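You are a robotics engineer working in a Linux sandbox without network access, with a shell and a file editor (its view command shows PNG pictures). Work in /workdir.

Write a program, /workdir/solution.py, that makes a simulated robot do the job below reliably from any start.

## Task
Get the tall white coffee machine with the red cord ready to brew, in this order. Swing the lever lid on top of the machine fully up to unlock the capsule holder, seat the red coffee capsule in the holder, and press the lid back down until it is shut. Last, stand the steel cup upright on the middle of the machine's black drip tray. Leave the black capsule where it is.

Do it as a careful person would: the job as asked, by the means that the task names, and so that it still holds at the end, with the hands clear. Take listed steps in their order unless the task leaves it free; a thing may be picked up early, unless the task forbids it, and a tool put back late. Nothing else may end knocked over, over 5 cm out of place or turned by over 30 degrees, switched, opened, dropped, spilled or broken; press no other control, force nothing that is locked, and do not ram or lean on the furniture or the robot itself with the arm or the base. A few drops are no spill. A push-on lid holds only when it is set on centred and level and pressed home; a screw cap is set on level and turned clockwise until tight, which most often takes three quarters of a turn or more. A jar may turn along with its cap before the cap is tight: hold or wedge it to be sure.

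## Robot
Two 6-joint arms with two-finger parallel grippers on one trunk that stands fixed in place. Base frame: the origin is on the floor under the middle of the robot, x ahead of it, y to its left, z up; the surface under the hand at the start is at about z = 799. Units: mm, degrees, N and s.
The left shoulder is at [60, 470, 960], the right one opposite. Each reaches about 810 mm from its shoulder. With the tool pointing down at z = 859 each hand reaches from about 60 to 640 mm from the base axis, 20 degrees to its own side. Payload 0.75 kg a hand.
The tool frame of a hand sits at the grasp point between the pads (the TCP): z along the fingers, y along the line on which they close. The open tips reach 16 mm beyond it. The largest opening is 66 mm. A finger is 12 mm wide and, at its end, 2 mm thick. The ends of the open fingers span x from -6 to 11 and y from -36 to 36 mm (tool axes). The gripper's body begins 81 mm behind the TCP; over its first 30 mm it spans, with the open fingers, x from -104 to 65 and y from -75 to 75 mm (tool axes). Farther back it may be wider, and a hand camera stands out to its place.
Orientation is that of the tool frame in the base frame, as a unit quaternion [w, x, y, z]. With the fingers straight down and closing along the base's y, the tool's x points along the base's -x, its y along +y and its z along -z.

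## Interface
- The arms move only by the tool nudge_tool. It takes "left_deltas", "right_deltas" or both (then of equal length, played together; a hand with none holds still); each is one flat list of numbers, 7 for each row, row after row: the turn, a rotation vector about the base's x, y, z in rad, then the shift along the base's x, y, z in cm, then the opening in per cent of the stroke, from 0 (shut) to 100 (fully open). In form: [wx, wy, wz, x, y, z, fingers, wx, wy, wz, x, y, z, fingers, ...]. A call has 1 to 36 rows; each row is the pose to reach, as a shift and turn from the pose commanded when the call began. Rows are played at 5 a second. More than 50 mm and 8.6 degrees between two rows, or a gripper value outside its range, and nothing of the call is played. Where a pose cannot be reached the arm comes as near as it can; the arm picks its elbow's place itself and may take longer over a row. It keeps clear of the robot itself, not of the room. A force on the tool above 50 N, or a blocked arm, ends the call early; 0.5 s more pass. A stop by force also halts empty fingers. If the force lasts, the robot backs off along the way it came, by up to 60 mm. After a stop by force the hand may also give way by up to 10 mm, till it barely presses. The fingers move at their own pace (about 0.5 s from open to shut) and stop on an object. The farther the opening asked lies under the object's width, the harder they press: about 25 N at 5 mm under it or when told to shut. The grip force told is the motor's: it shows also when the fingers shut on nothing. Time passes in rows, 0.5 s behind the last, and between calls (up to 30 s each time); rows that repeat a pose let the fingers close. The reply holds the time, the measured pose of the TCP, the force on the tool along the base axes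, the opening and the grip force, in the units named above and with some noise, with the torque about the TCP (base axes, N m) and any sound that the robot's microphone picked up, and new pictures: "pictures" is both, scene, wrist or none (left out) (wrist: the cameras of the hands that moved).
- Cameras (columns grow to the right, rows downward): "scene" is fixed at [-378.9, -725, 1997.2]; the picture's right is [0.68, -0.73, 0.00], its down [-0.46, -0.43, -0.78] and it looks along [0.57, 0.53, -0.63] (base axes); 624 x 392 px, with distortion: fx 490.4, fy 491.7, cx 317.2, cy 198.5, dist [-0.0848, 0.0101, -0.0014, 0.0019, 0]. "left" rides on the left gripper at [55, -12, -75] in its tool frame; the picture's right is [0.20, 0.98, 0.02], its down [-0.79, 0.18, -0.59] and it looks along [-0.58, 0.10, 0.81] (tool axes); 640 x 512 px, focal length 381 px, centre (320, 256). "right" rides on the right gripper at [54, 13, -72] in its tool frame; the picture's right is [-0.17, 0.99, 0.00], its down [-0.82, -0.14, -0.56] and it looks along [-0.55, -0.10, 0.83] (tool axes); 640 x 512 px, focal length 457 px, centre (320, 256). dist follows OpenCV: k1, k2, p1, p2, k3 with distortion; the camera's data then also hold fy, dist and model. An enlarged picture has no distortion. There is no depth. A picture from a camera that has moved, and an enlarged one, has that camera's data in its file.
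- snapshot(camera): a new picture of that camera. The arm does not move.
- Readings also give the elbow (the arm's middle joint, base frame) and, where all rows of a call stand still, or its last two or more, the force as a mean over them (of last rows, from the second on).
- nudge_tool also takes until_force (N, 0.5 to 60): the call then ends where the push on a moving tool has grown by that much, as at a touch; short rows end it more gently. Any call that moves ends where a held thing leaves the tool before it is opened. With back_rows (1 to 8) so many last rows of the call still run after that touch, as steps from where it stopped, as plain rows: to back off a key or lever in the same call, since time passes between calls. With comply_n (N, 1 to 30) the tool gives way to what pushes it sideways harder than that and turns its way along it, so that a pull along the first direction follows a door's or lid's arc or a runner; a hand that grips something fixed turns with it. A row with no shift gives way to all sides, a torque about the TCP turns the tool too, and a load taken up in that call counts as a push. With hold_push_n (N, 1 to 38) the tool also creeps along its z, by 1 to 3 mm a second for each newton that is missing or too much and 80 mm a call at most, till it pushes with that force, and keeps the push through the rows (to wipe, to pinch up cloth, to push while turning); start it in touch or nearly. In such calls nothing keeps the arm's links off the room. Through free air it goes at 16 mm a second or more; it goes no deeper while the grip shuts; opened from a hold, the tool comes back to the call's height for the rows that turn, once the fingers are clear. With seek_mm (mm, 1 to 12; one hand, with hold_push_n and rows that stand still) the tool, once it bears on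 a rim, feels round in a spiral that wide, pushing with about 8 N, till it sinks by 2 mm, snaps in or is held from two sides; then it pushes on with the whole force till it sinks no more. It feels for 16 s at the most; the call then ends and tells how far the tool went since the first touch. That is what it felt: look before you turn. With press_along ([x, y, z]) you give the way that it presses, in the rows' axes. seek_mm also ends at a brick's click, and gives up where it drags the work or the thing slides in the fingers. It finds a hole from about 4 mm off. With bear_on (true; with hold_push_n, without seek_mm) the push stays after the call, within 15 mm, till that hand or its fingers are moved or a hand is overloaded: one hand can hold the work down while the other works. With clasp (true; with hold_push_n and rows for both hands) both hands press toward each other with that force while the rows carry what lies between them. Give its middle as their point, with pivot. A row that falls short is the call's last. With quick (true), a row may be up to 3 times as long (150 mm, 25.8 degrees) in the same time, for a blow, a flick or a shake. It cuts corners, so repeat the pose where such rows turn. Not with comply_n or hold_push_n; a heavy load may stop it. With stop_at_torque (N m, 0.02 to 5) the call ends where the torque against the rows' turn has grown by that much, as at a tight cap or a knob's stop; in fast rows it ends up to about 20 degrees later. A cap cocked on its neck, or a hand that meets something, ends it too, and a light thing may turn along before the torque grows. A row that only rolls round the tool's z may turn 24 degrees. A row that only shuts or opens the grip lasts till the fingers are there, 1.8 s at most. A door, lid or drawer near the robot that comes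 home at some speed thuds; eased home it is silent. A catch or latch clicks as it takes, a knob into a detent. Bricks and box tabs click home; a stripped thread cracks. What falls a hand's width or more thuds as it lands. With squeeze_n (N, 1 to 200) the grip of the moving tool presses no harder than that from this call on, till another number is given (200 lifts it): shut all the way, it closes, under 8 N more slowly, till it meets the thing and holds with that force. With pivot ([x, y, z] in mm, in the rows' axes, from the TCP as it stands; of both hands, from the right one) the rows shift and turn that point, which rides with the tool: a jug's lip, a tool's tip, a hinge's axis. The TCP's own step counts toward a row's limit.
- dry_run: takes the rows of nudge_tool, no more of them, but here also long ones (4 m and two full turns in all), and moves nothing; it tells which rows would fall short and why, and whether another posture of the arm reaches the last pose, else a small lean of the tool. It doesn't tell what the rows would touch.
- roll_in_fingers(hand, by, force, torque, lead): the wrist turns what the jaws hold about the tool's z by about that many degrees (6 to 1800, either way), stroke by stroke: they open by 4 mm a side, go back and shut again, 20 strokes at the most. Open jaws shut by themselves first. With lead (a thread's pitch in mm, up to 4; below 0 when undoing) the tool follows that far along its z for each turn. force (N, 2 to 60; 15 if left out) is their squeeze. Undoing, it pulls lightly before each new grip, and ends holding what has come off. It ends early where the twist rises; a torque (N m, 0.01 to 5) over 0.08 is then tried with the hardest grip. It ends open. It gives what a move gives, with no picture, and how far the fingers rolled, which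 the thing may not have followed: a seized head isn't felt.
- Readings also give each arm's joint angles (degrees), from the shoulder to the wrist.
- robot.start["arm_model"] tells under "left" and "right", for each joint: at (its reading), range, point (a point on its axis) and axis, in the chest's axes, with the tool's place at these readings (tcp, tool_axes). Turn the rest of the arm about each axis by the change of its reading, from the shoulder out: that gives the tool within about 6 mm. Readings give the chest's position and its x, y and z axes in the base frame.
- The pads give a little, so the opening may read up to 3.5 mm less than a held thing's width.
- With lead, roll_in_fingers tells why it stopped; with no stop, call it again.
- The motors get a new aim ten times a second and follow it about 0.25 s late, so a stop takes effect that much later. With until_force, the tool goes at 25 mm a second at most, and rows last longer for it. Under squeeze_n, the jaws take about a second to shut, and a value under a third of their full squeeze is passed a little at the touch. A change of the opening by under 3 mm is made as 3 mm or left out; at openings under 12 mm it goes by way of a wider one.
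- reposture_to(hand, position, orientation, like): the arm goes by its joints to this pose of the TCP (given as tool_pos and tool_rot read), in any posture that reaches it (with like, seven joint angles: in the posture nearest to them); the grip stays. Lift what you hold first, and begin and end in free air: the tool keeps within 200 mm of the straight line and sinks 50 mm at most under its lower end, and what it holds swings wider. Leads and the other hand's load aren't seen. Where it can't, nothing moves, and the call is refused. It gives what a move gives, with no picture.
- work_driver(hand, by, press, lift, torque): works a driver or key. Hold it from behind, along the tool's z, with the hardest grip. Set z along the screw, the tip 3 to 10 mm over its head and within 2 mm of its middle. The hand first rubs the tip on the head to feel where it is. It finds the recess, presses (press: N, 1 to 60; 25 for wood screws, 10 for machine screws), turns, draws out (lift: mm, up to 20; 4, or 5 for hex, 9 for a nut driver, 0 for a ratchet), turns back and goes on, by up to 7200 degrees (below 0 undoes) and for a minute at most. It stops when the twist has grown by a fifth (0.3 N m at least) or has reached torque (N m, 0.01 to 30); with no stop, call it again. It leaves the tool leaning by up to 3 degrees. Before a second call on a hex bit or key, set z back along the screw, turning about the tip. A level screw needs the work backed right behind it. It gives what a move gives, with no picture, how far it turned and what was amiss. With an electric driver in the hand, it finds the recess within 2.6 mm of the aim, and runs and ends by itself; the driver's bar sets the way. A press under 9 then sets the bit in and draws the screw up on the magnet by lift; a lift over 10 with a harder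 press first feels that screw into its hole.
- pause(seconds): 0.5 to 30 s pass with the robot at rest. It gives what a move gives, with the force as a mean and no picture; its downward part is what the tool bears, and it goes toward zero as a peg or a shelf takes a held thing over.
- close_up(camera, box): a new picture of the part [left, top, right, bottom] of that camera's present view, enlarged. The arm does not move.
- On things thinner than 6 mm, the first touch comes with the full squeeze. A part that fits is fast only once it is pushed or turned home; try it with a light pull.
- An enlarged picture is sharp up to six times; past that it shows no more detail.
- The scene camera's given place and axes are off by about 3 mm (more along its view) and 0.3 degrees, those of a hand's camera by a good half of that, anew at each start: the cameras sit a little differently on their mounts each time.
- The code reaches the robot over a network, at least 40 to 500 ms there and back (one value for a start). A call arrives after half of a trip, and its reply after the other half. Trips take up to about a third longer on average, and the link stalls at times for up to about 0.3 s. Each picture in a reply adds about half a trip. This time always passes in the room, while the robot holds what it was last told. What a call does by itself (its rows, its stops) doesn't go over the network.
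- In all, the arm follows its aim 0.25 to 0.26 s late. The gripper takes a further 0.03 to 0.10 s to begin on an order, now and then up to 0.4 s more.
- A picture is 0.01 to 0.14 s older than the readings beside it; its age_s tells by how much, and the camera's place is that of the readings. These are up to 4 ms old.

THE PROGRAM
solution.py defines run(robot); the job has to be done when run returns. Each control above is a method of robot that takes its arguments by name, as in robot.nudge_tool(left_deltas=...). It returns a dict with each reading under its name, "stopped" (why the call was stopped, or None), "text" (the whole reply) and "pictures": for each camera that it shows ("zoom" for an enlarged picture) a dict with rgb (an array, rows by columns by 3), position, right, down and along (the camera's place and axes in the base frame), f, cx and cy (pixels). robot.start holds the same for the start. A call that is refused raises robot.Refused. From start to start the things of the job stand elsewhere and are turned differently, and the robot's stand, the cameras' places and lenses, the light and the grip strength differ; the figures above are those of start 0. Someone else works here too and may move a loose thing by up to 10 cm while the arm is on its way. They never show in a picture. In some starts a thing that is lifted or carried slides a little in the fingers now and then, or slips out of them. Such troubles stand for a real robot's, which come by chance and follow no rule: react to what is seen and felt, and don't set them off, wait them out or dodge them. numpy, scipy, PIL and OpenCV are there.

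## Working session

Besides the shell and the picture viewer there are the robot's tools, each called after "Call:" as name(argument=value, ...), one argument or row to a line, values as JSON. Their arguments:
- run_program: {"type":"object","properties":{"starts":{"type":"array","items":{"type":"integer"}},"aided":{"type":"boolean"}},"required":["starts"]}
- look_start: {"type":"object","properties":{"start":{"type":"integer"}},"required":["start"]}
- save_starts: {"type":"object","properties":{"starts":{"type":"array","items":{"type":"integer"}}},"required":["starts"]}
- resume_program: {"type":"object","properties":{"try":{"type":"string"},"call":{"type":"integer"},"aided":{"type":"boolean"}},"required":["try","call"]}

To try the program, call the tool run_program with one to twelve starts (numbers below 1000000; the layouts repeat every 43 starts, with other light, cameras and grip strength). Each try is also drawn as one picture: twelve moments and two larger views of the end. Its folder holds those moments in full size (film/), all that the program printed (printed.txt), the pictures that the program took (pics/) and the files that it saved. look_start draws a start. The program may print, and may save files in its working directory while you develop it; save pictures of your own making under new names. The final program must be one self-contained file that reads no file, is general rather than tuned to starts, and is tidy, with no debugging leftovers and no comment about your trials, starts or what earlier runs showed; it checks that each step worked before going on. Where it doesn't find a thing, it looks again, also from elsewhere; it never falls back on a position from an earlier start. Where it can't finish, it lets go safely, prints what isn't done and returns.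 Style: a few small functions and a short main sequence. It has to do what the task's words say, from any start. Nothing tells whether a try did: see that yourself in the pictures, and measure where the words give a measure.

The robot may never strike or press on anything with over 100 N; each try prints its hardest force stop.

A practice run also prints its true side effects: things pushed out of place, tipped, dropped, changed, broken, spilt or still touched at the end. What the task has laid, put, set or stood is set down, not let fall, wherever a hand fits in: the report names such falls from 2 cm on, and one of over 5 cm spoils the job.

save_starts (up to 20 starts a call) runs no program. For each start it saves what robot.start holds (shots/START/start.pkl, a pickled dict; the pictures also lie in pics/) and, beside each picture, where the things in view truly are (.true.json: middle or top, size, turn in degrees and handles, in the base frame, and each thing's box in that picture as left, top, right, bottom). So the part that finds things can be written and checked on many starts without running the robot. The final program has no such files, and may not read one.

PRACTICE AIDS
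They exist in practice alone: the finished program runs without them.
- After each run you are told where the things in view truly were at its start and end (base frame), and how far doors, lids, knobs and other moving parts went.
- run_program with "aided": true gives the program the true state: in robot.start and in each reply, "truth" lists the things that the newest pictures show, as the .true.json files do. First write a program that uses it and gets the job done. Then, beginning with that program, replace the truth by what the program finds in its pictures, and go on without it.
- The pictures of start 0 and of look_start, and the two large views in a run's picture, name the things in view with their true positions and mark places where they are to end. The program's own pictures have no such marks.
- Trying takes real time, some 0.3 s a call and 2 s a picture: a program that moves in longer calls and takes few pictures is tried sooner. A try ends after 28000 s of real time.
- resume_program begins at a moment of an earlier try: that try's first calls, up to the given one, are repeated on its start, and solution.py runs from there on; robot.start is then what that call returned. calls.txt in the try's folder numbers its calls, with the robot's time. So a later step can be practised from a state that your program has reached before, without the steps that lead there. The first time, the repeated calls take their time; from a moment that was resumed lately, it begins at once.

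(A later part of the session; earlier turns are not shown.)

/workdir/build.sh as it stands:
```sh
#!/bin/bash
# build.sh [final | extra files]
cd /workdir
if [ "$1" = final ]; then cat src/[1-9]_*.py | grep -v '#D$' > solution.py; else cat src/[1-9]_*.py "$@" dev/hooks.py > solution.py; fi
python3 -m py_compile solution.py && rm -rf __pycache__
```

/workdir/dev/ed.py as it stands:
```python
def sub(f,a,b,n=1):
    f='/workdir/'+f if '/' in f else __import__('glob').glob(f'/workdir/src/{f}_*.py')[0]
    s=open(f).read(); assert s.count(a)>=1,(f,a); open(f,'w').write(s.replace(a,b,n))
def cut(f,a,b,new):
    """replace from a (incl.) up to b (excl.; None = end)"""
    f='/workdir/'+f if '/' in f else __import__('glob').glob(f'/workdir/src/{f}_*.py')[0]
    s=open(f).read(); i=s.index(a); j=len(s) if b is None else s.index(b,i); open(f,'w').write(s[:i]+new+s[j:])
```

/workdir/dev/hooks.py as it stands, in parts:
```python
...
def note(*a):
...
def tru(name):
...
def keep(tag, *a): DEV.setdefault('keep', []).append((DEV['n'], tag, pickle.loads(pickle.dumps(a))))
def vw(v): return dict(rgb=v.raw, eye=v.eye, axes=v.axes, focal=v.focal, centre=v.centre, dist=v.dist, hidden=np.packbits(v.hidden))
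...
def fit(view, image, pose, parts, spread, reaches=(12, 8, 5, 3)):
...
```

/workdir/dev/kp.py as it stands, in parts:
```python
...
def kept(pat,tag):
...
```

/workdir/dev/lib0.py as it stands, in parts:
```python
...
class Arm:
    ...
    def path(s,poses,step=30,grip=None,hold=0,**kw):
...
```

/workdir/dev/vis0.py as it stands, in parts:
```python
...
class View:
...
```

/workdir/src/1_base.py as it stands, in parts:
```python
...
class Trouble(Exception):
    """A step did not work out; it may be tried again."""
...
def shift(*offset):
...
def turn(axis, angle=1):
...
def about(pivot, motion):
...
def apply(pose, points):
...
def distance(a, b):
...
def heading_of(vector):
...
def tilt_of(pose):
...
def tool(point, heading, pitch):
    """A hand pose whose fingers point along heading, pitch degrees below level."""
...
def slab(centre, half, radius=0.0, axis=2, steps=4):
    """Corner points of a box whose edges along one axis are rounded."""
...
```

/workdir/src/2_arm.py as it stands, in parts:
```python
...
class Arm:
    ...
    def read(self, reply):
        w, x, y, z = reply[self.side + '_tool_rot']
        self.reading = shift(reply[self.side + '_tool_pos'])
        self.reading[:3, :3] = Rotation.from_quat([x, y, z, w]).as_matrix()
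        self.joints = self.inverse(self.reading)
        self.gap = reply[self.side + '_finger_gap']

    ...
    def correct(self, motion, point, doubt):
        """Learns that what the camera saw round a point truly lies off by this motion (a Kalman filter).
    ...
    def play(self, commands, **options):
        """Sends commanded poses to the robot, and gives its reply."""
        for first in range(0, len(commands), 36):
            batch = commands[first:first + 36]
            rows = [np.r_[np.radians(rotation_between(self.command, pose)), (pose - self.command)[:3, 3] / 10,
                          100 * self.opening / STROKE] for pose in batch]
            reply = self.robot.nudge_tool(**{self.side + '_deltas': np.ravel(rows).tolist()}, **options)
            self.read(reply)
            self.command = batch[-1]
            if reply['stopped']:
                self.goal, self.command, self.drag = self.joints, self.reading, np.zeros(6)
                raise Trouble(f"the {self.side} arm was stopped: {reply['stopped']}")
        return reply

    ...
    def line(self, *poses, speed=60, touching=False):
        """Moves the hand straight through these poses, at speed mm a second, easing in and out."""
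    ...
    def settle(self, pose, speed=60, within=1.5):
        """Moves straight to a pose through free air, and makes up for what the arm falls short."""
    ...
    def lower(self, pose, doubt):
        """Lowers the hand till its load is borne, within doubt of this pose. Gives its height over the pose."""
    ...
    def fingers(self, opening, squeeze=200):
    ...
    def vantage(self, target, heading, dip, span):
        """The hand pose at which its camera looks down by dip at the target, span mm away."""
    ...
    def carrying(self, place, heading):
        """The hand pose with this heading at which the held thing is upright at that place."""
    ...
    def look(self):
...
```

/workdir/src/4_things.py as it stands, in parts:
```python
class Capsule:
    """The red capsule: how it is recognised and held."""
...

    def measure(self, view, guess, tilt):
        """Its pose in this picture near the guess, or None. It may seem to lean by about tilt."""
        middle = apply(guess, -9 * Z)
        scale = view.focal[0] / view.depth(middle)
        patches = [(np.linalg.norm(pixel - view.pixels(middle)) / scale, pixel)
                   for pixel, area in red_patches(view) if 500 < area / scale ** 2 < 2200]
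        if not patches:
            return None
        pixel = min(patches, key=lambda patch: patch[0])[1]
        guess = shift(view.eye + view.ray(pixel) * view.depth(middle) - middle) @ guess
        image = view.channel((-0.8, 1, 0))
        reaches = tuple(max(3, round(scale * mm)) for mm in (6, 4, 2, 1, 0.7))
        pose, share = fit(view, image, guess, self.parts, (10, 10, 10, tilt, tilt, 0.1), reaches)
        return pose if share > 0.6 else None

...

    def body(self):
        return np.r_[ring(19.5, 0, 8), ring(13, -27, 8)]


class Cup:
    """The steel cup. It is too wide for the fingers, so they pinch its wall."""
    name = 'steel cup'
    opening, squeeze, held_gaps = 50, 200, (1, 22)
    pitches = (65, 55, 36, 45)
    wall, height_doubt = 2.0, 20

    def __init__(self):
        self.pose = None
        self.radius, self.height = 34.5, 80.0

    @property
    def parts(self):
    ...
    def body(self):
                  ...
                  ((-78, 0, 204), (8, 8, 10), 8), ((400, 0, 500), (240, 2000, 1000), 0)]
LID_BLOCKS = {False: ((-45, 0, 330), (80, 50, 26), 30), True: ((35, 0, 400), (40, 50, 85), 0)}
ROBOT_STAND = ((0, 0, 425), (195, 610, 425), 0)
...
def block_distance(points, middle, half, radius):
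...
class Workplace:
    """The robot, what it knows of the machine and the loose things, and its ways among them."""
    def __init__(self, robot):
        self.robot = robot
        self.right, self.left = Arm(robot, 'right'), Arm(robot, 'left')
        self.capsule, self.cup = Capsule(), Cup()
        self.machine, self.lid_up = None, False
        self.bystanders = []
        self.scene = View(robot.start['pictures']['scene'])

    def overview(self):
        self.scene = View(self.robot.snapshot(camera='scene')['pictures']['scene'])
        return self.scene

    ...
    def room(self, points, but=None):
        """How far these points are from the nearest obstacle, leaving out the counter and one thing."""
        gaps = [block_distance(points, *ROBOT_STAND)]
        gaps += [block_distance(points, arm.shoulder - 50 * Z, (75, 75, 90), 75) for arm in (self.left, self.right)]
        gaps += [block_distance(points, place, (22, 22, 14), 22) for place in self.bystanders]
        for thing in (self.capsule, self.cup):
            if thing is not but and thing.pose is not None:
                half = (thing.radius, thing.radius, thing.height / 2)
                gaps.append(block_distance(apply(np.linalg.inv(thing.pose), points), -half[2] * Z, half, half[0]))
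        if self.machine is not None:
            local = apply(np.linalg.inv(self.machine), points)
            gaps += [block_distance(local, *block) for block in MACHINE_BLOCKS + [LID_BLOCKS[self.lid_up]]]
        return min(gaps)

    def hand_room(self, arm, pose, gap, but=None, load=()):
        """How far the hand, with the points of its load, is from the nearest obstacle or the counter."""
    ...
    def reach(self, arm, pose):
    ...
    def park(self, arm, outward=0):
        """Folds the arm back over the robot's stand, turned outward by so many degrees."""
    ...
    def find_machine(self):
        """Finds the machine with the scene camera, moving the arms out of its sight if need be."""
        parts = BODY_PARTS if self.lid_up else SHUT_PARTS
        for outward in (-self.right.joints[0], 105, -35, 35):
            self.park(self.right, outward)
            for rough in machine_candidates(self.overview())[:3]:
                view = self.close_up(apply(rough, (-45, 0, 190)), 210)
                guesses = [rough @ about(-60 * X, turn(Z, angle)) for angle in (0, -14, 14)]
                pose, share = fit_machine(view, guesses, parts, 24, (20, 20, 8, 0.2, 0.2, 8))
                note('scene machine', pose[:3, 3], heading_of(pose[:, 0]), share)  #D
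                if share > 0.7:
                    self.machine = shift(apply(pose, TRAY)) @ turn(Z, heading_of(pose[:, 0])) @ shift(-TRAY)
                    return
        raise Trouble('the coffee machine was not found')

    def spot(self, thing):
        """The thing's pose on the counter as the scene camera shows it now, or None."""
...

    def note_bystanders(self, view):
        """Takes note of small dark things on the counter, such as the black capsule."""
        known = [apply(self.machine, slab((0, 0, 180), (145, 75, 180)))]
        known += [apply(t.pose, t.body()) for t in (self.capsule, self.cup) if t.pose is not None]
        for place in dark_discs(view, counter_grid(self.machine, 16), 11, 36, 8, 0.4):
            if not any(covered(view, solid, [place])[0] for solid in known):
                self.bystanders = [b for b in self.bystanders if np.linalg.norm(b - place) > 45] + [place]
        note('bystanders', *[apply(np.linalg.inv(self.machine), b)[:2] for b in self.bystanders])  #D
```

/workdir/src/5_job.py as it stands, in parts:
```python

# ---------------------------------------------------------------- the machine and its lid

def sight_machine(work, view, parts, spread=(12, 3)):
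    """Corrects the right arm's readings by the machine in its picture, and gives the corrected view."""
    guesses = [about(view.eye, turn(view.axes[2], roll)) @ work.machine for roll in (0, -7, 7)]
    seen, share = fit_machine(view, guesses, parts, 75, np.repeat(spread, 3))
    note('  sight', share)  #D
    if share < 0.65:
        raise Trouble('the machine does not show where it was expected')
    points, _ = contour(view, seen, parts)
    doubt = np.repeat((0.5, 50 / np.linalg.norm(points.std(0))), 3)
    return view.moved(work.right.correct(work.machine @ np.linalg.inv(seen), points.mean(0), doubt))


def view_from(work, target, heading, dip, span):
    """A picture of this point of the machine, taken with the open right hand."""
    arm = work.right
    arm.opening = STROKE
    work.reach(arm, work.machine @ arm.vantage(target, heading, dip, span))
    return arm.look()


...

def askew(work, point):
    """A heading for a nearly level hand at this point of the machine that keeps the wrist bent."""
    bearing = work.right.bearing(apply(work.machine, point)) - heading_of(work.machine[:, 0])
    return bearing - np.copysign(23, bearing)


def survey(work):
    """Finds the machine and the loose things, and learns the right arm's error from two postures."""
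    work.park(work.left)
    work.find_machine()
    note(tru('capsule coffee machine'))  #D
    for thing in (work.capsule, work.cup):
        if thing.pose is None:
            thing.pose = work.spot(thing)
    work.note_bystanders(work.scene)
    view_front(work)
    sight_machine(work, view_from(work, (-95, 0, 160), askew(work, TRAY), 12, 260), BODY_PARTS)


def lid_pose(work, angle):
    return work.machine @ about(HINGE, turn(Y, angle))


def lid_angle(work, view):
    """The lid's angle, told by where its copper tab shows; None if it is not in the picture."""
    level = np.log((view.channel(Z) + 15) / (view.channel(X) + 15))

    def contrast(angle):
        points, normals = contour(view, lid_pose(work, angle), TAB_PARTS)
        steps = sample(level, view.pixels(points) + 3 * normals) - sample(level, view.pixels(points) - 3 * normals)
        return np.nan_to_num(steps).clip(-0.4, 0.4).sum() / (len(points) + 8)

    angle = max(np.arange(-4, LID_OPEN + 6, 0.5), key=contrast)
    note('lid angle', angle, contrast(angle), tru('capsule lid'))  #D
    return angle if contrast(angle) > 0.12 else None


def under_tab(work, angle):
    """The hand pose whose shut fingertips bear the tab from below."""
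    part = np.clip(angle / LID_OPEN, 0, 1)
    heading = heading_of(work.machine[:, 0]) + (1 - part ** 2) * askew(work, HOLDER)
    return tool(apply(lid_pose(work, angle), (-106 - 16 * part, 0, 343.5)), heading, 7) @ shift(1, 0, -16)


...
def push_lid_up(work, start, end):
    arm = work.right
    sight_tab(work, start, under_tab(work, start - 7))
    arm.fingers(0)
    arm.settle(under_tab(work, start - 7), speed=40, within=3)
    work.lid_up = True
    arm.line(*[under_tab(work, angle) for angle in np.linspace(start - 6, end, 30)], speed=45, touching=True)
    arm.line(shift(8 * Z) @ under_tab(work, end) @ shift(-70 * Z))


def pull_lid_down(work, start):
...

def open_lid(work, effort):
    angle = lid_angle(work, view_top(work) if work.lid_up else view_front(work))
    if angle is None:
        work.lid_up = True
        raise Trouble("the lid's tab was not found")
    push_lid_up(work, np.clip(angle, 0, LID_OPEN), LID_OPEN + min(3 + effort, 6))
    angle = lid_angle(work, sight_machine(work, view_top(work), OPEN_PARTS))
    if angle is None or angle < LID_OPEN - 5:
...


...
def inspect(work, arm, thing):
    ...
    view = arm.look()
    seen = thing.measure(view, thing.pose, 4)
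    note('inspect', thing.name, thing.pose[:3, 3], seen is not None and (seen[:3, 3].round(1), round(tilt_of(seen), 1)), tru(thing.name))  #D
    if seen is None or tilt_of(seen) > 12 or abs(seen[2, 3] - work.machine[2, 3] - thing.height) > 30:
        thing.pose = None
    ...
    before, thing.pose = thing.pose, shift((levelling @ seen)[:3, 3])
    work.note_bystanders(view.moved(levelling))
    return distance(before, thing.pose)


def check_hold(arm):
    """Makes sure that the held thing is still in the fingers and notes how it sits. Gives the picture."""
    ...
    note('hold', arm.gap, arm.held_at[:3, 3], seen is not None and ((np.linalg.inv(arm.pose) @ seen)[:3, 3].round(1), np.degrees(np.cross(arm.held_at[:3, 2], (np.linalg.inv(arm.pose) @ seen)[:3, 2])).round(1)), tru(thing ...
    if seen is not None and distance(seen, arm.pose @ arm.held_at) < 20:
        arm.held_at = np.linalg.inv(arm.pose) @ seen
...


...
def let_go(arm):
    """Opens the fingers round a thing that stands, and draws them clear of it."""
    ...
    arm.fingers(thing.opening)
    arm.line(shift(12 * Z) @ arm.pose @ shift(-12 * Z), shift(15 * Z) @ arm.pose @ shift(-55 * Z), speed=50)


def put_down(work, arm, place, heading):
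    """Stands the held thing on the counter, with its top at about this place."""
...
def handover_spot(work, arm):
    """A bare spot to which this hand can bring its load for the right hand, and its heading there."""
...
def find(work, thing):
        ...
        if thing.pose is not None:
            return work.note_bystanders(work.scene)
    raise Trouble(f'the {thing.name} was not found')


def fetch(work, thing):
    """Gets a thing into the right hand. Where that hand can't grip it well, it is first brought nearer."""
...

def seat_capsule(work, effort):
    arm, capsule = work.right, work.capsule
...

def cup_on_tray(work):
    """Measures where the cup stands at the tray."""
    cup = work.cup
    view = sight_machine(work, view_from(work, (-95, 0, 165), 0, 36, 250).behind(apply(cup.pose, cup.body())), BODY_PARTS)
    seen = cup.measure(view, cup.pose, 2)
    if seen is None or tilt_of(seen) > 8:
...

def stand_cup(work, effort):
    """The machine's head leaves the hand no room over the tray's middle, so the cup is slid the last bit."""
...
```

View /workdir/dev/m1.png

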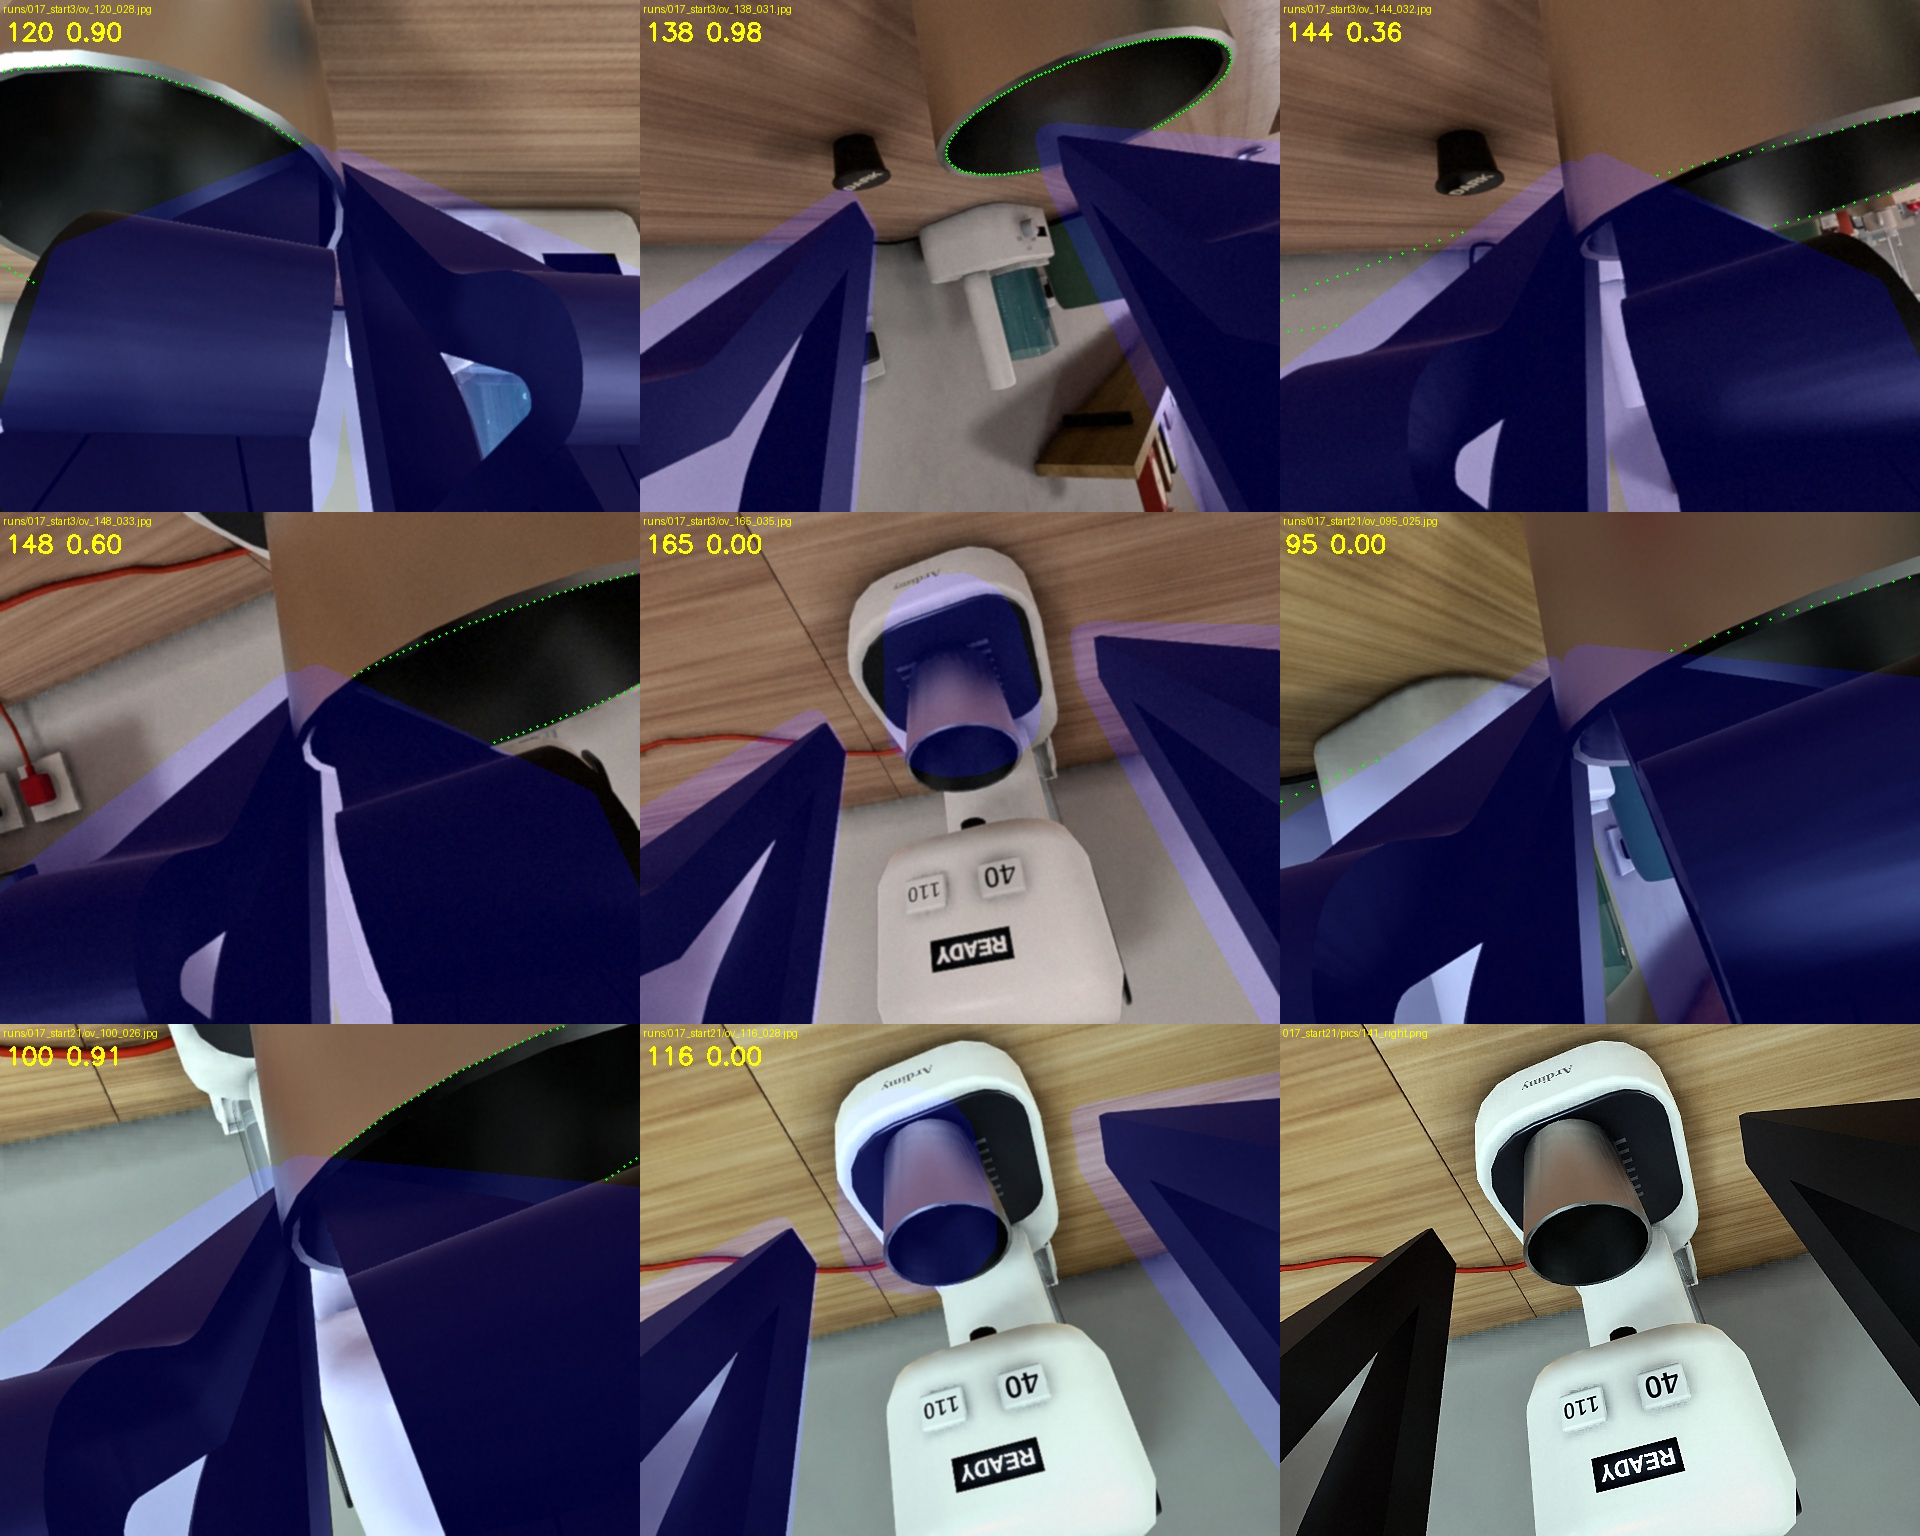

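```bash
cd /workdir && cp -r src /tmp/src_before && cat > /tmp/p3.py <<'EOF'
import sys; sys.path.insert(0,'/workdir/dev')
from ed import *
# ---- vision
sub('3',"def peaks(",'''def best_match(matches, enough):
    """The best of these (pose, share) matches; the search ends at the first that is good enough."""
    best = (None, 0)
    for match in matches:
        best = max(best, match, key=lambda m: m[1])
        if best[1] > enough:
            break
    return best


def peaks(''')
cut('3','def fit_machine','def counter_grid','''def fit_machine(view, guess, parts, span, spread):
    """The machine's pose near the guess, and the share of its outlines that match the picture."""
    image = view.grey()
    pose, _ = fit(view, image, align(view, image, guess, parts, span), parts, spread, (12, 12, 8, 5))
    pose, _ = fit(view, image, pose, parts + STRIPES, spread, (3, 3))
    return fit(view, image, pose, parts, spread, ())


''')
cut('3','def red_patches',None,'''def patches(mask):
    """Middle and area of each patch in the mask."""
    borders, _ = cv2.findContours(mask.astype(np.uint8), cv2.RETR_EXTERNAL, cv2.CHAIN_APPROX_SIMPLE)
    moments = [cv2.moments(cv2.convexHull(border)) for border in borders]
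    return [(np.array([m['m10'], m['m01']]) / m['m00'], m['m00']) for m in moments if m['m00'] > 6]
''')
# ---- things
cut('4','''    def measure(self, view, guess, tilt):''','''    def body(self):''','''    def shading(self, view):
        """A picture in which it shows dark, and a mask of what has its colour."""
        return view.channel((-0.8, 1, 0)), (view.channel((-0.5, 1, 0)) < -4) & (view.rgb[..., 0] > 40)

    def measure(self, view, guess, tilt):
        """Its pose in this picture near the guess, or None. It may seem to lean by about tilt."""
        (image, mask), middle = self.shading(view), apply(guess, -9 * Z)
        scale = view.focal[0] / view.depth(middle)
        places = [view.eye + view.ray(pixel) * view.depth(middle)
                  for pixel, area in patches(mask) if 400 < area / scale ** 2 < 2600]
        if not places:
            return None
        centred = shift(min(places - middle, key=np.linalg.norm)) @ guess
        starts = [about(apply(pose, -9 * Z), turn(view.axes[0], lean)) @ pose
                  for lean in (0, -2 * tilt, 2 * tilt) for pose in (centred, guess)]
        reaches = tuple(max(3, round(scale * mm)) for mm in (5, 3.5, 2, 1, 0.7))
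        spread = (7, 7, 7, tilt, tilt, 0.1)
        pose, share = best_match((fit(view, image, start, self.parts, spread, reaches) for start in starts), 0.9)
        return pose if share > 0.75 else None

    def grips(self, pitch):
        """Hand poses in its own frame that hold it across the flange, with the fingertips."""
        return [tool(np.zeros(3), 0, pitch) @ shift(-4, 0, -9)]

''')
sub('4',"class Cup:",'''class BlackCapsule(Capsule):
    """The capsule that the hands have to keep clear of."""
    name = 'black capsule'

    def candidates(self, view, machine):
        return [shift(place + 9 * Z) for place in dark_discs(view, counter_grid(machine, 18), 11, 36, 4, 0.4)]

    def shading(self, view):
        image = view.channel((0.8, 0.2, 0))
        return image, image < 0.45 * np.nanmedian(image)


class Cup:''')
sub('4',"LID_BLOCKS = {False: ((-45, 0, 330), (80, 50, 26), 30), True: ((35, 0, 400), (40, 50, 85), 0)}","LID_BLOCK = ((-45, 0, 331), (80, 50, 26), 30)")
cut('4',"        self.capsule, self.cup = Capsule(), Cup()","        self.scene = View(robot.start",'''        self.things = self.capsule, self.cup, self.spare = Capsule(), Cup(), BlackCapsule()
        self.machine, self.lid = None, 0
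''')
sub('4',"    def overview(self):",'''    def lid_pose(self, angle):
        return self.machine @ about(HINGE, turn(Y, angle))

    def overview(self):''')
sub('4',"""        gaps += [block_distance(points, place, (22, 22, 14), 22) for place in self.bystanders]
        for thing in (self.capsule, self.cup):""","        for thing in self.things:")
sub('4',"for block in MACHINE_BLOCKS + [LID_BLOCKS[self.lid_up]]]\n","for block in MACHINE_BLOCKS]\n            gaps.append(block_distance(apply(np.linalg.inv(self.lid_pose(self.lid)), points), *LID_BLOCK))\n")
sub('4',"BODY_PARTS if self.lid_up else SHUT_PARTS","BODY_PARTS if self.lid > 2 else SHUT_PARTS")
sub('4',"pose, share = fit_machine(view, guesses, parts, 24, (20, 20, 8, 0.2, 0.2, 8))","spread = (20, 20, 8, 0.2, 0.2, 8)\n                pose, share = best_match((fit_machine(view, guess, parts, 24, spread) for guess in guesses), 0.88)")
cut('4',"\n    def note_bystanders",None,"")
# ---- job
cut('5','def sight_machine','def view_from','''def sight_machine(work, view, parts):
    """Corrects the right arm's readings by the machine in its picture. Gives the camera's correction."""
    guesses = [about(view.eye, turn(view.axes[2], roll)) @ work.machine for roll in (0, -7, 7)]
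    seen, share = best_match((fit_machine(view, guess, parts, 75, (12, 12, 12, 3, 3, 3)) for guess in guesses), 0.88)
    note('  sight', share)  #D
    keep('sight', vw(view), work.machine, len(parts))  #D
    if share < 0.7:
        raise Trouble('the machine does not show where it was expected')
    points, _ = contour(view, seen, parts)
    doubt = np.repeat((0.5, 50 / np.linalg.norm(points.std(0))), 3)
    return work.right.correct(work.machine @ np.linalg.inv(seen), points.mean(0), doubt)


''')
cut('5','def view_from','def askew','''def view_from(work, target, heading, dip, span, parts, *in_the_way):
    """A picture of this point of the machine, taken with the open right hand and matched to these parts."""
    arm = work.right
    arm.opening = STROKE
    work.reach(arm, work.machine @ arm.vantage(target, heading, dip, span))
    view = arm.look()
    return view.moved(sight_machine(work, view.behind(*in_the_way), parts))


def view_front(work):
    return view_from(work, (-105, 0, 215), 0, 45, 300, BODY_PARTS)


def view_top(work):
    return view_from(work, (-20, 0, 372), 0, 10, 220, OPEN_PARTS, CAPSULE_PARTS[0][0] + SEAT)


''')
sub('1',"HINGE =","SEAT = HOLDER + 27 * Z\nHINGE =")
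cut('5','def survey','def lid_angle','''def survey(work):
    """Finds the machine and the loose things, and learns the right arm's error from two postures."""
    work.park(work.left)
    work.find_machine()
    note(tru('capsule coffee machine'))  #D
    for thing in work.things:
        if thing.pose is None:
            thing.pose = work.spot(thing)
    view_front(work)
    view_from(work, (-95, 0, 160), askew(work, TRAY), 12, 260, BODY_PARTS)
    read_lid(work, view_front, view_top)


''')
sub('5',"def under_tab",'''def read_lid(work, *viewpoints):
    for viewpoint in viewpoints:
        angle = lid_angle(work, viewpoint(work))
        if angle is not None:
            work.lid = np.clip(angle, 0, LID_OPEN)
            return work.lid
    raise Trouble("the lid's tab was not found")


def under_tab''')
sub('5',"lid_pose(work, ","work.lid_pose(",9)
sub('5',"    work.lid_up = True\n    arm.line(*[under","    work.lid = LID_OPEN\n    arm.line(*[under")
cut('5','def open_lid','\n# ------------------------------------------------','''def press_lid_home(work):
    """Presses on the tab, harder and harder, till the catch clicks."""
    arm, press = work.right, work.machine @ tool((-110, 0, 348), 0, 60) @ shift(-9, 0, -16)
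    arm.opening, work.lid = 0, 3
    work.reach(arm, shift(45 * Z) @ press)
    for depth in range(18, 49, 6):
        arm.line(shift(-depth * Z) @ press, speed=30, touching=True)
        if 'click' in arm.heard:
            break
    arm.line(shift(30 * Z) @ press, speed=40)


def open_lid(work):
    if work.lid < LID_OPEN - 5:
        push_lid_up(work, work.lid, LID_OPEN + 3)
        if read_lid(work, view_top) < LID_OPEN - 5:
            raise Trouble('the lid is not fully up')


def shut_lid(work):
    if work.lid > 12:
        pull_lid_down(work, work.lid)
    press_lid_home(work)
    if read_lid(work, view_front) > 1.6:
        raise Trouble('the lid is not shut')

''')
sub('2',"        self.gap = reply[self.side + '_finger_gap']","        self.gap, self.heard = reply[self.side + '_finger_gap'], reply.get('heard') or ''")
sub('2',"""{reply['stopped']}")
        return reply""","""{reply['stopped']}")""")
sub('2',"to the robot, and gives its reply.","to the robot.")
sub('5',"    work.note_bystanders(view.moved(levelling))\n","""    view = view.moved(levelling)
    for guess in work.spare.candidates(view, work.machine)[:2]:
        spare = work.spare.measure(view, guess, 0.5)
        if spare is not None and abs(spare[2, 3] - guess[2, 3]) < 15:
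            work.spare.pose = spare
            note('spare', spare[:3, 3])  #D
""")
sub('5',"    seen = thing.measure(view, thing.pose, 4)\n","    keep('inspect', thing.name, vw(view), thing.pose, thing.radius, work.machine)  #D\n    seen = thing.measure(view, thing.pose, 4)\n")
sub('5',"return work.note_bystanders(work.scene)","return")
sub('5',"    arm.line(shift(12 * Z) @ arm.pose @ shift(-12 * Z), shift(15 * Z)","    arm.line(shift(12 * Z) @ arm.pose, shift(15 * Z)")
cut('5','def seat_capsule','def cup_on_tray','''def capsule_in_holder(work):
    """Whether the red capsule stands upright on the holder's floor."""
    capsule, seat = work.capsule, work.machine @ shift(SEAT)
    view = view_from(work, SEAT, 0, 35, 180, OPEN_PARTS, apply(seat, capsule.body()))
    view = view.behind(apply(work.machine, slab(HOLDER + (-26, 0, 6), (4, 29, 7))))
    keep('seated', vw(view), seat)  #D
    seen = capsule.measure(view, seat, 5)
    note('seated', seen is not None and ((np.linalg.inv(seat) @ seen)[:3, 3].round(1), round(tilt_of(seen))), tru(capsule.name), tru('capsule holder'))  #D
    return seen is not None and distance(seen, seat) < 13 and seen[2, 3] < seat[2, 3] + 5 and tilt_of(seen) < 10


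def seat_capsule(work):
    arm, capsule, heading = work.right, work.capsule, heading_of(work.machine[:, 0])
    open_lid(work)
    if capsule.pose is None and capsule_in_holder(work):
        return
    fetch(work, capsule)
    work.reach(arm, arm.carrying(apply(work.machine, SEAT + (-65, -45, 55)), heading))
    sight_machine(work, check_hold(arm), OPEN_PARTS)
    arm.settle(arm.carrying(apply(work.machine, SEAT + 24 * Z), heading))
    note('above', tru(capsule.name), tru('capsule holder'))  #D
    height = arm.lower(arm.carrying(apply(work.machine, SEAT), heading), 6)
    note('SEAT', height, tru(capsule.name))  #D
    let_go(arm)
    capsule.pose = None
    if not capsule_in_holder(work):
        raise Trouble('the capsule does not sit in the holder')


''')
sub('5',"    view = sight_machine(work, view_from(work, (-95, 0, 165), 0, 36, 250).behind(apply(cup.pose, cup.body())), BODY_PARTS)\n","    view = view_from(work, (-95, 0, 165), 0, 36, 250, BODY_PARTS, apply(cup.pose, cup.body()))\n    keep('tray', vw(view), cup.pose, cup.radius, work.machine)  #D\n")
sub('5',"def stand_cup(work, effort):","def stand_cup(work):")
sub('4',"50, 200, (1, 22)","50, 12, (1, 22)")
sub('5',"    if seen is not None and distance(seen, arm.pose @ arm.held_at) < 20:","    if seen is not None and distance(seen, arm.pose @ arm.held_at) < 20 and 'cup' not in thing.name:")
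open('/workdir/src/6_main.py','w').write('''

# ---------------------------------------------------------------- the job

STEPS = [('swing the lid up', open_lid), ('seat the red capsule', seat_capsule),
         ('press the lid shut', shut_lid), ('stand the cup on the tray', stand_cup)]


def free_hands(work):
    """Stands down what the hands still hold, lets go and parks them."""
    for arm, _ in product((work.left, work.right), range(3)):
        try:
            if arm.held:
                arm.line(shift(20 * Z) @ arm.pose @ shift(-20 * Z))
                check_hold(arm)
                put_down(work, arm, *handover_spot(work, arm))
            elif work.hand_room(arm, arm.pose, arm.gap) < 20 or arm.gap < 45:
                arm.fingers(min(arm.gap + 25, STROKE))
                arm.line(arm.pose @ shift(-50 * Z))
                arm.fingers(STROKE)
            work.park(arm)
        except (Trouble, work.robot.Refused) as trouble:
            print(f'While freeing the hands: {trouble}')


def attempt(work, name, step, tries=5):
    """Does a step, looking afresh after each mishap. Tells whether it worked."""
    for failures in range(tries):
        try:
            if failures or work.machine is None:
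                survey(work)
            step(work)
            note('DONE', name)  #D
            return True
        except (Trouble, work.robot.Refused) as trouble:
            print(f'Could not {name}: {trouble}')
            note('TROUBLE', trouble)  #D
            free_hands(work)
    return False


def run(robot):
    work, to_do = Workplace(robot), list(STEPS)
    while to_do and attempt(work, *to_do[0]):
        to_do.pop(0)
    free_hands(work)
    print('Not done: ' + ', '.join(name for name, _ in to_do) if to_do else 'The machine is ready to brew.')
''')
EOF
python3 /tmp/p3.py && echo "attempt.__defaults__=(2,)" > dev/two.py && ./build.sh dev/two.py && cat > dev/t11.py <<'EOF'
from kp import *
import time
for run,n,T,(name,side,v,pose,at,gap,rad) in kept('017*','hold'):
    if 'caps' not in name: continue
    t=time.time(); p=Capsule().measure(v,pose@at,5); print(run,n,p is not None and ((np.linalg.inv(pose)@p)[:3,3],round(tilt_of(p))),round(time.time()-t,2))
EOF
cd dev; python3 t11.py
```

```text
017_start0 46 (array([4.8, 1.1, 3.6]), 2) 0.03
017_start0 49 (array([4.8, 1.2, 3.8]), 0) 0.03
017_start0 72 (array([4. , 1. , 2.9]), 1) 0.07
017_start0 77 (array([4.2, 0.9, 2.8]), 1) 0.08
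017_start0 80 (array([4.4, 0.9, 2.9]), 2) 0.08
017_start10 43 (array([4.9, 1.5, 1.8]), 1) 0.03
017_start10 48 (array([4.8, 1.6, 2.6]), 1) 0.04
017_start10 53 (array([4.9, 1.6, 1.4]), 2) 0.07
017_start21 42 (array([4.6, 2. , 3. ]), 2) 0.04
017_start21 47 (array([4.8, 2.6, 2.4]), 4) 0.08
017_start21 51 (array([4.4, 2.7, 1.4]), 4) 0.08
017_start3 41 (array([ 7.5, -0.2,  3.3]), 1) 0.03
017_start3 44 (array([ 8. , -0.6, -2.7]), 4) 0.03
017_start3 68 (array([4.3, 1.8, 2.3]), 2) 0.03
017_start3 73 (array([ 4.7,  1.6, -1.1]), 3) 0.07
017_start3 76 (array([ 4.8,  1.9, -1.7]), 5) 0.08
```

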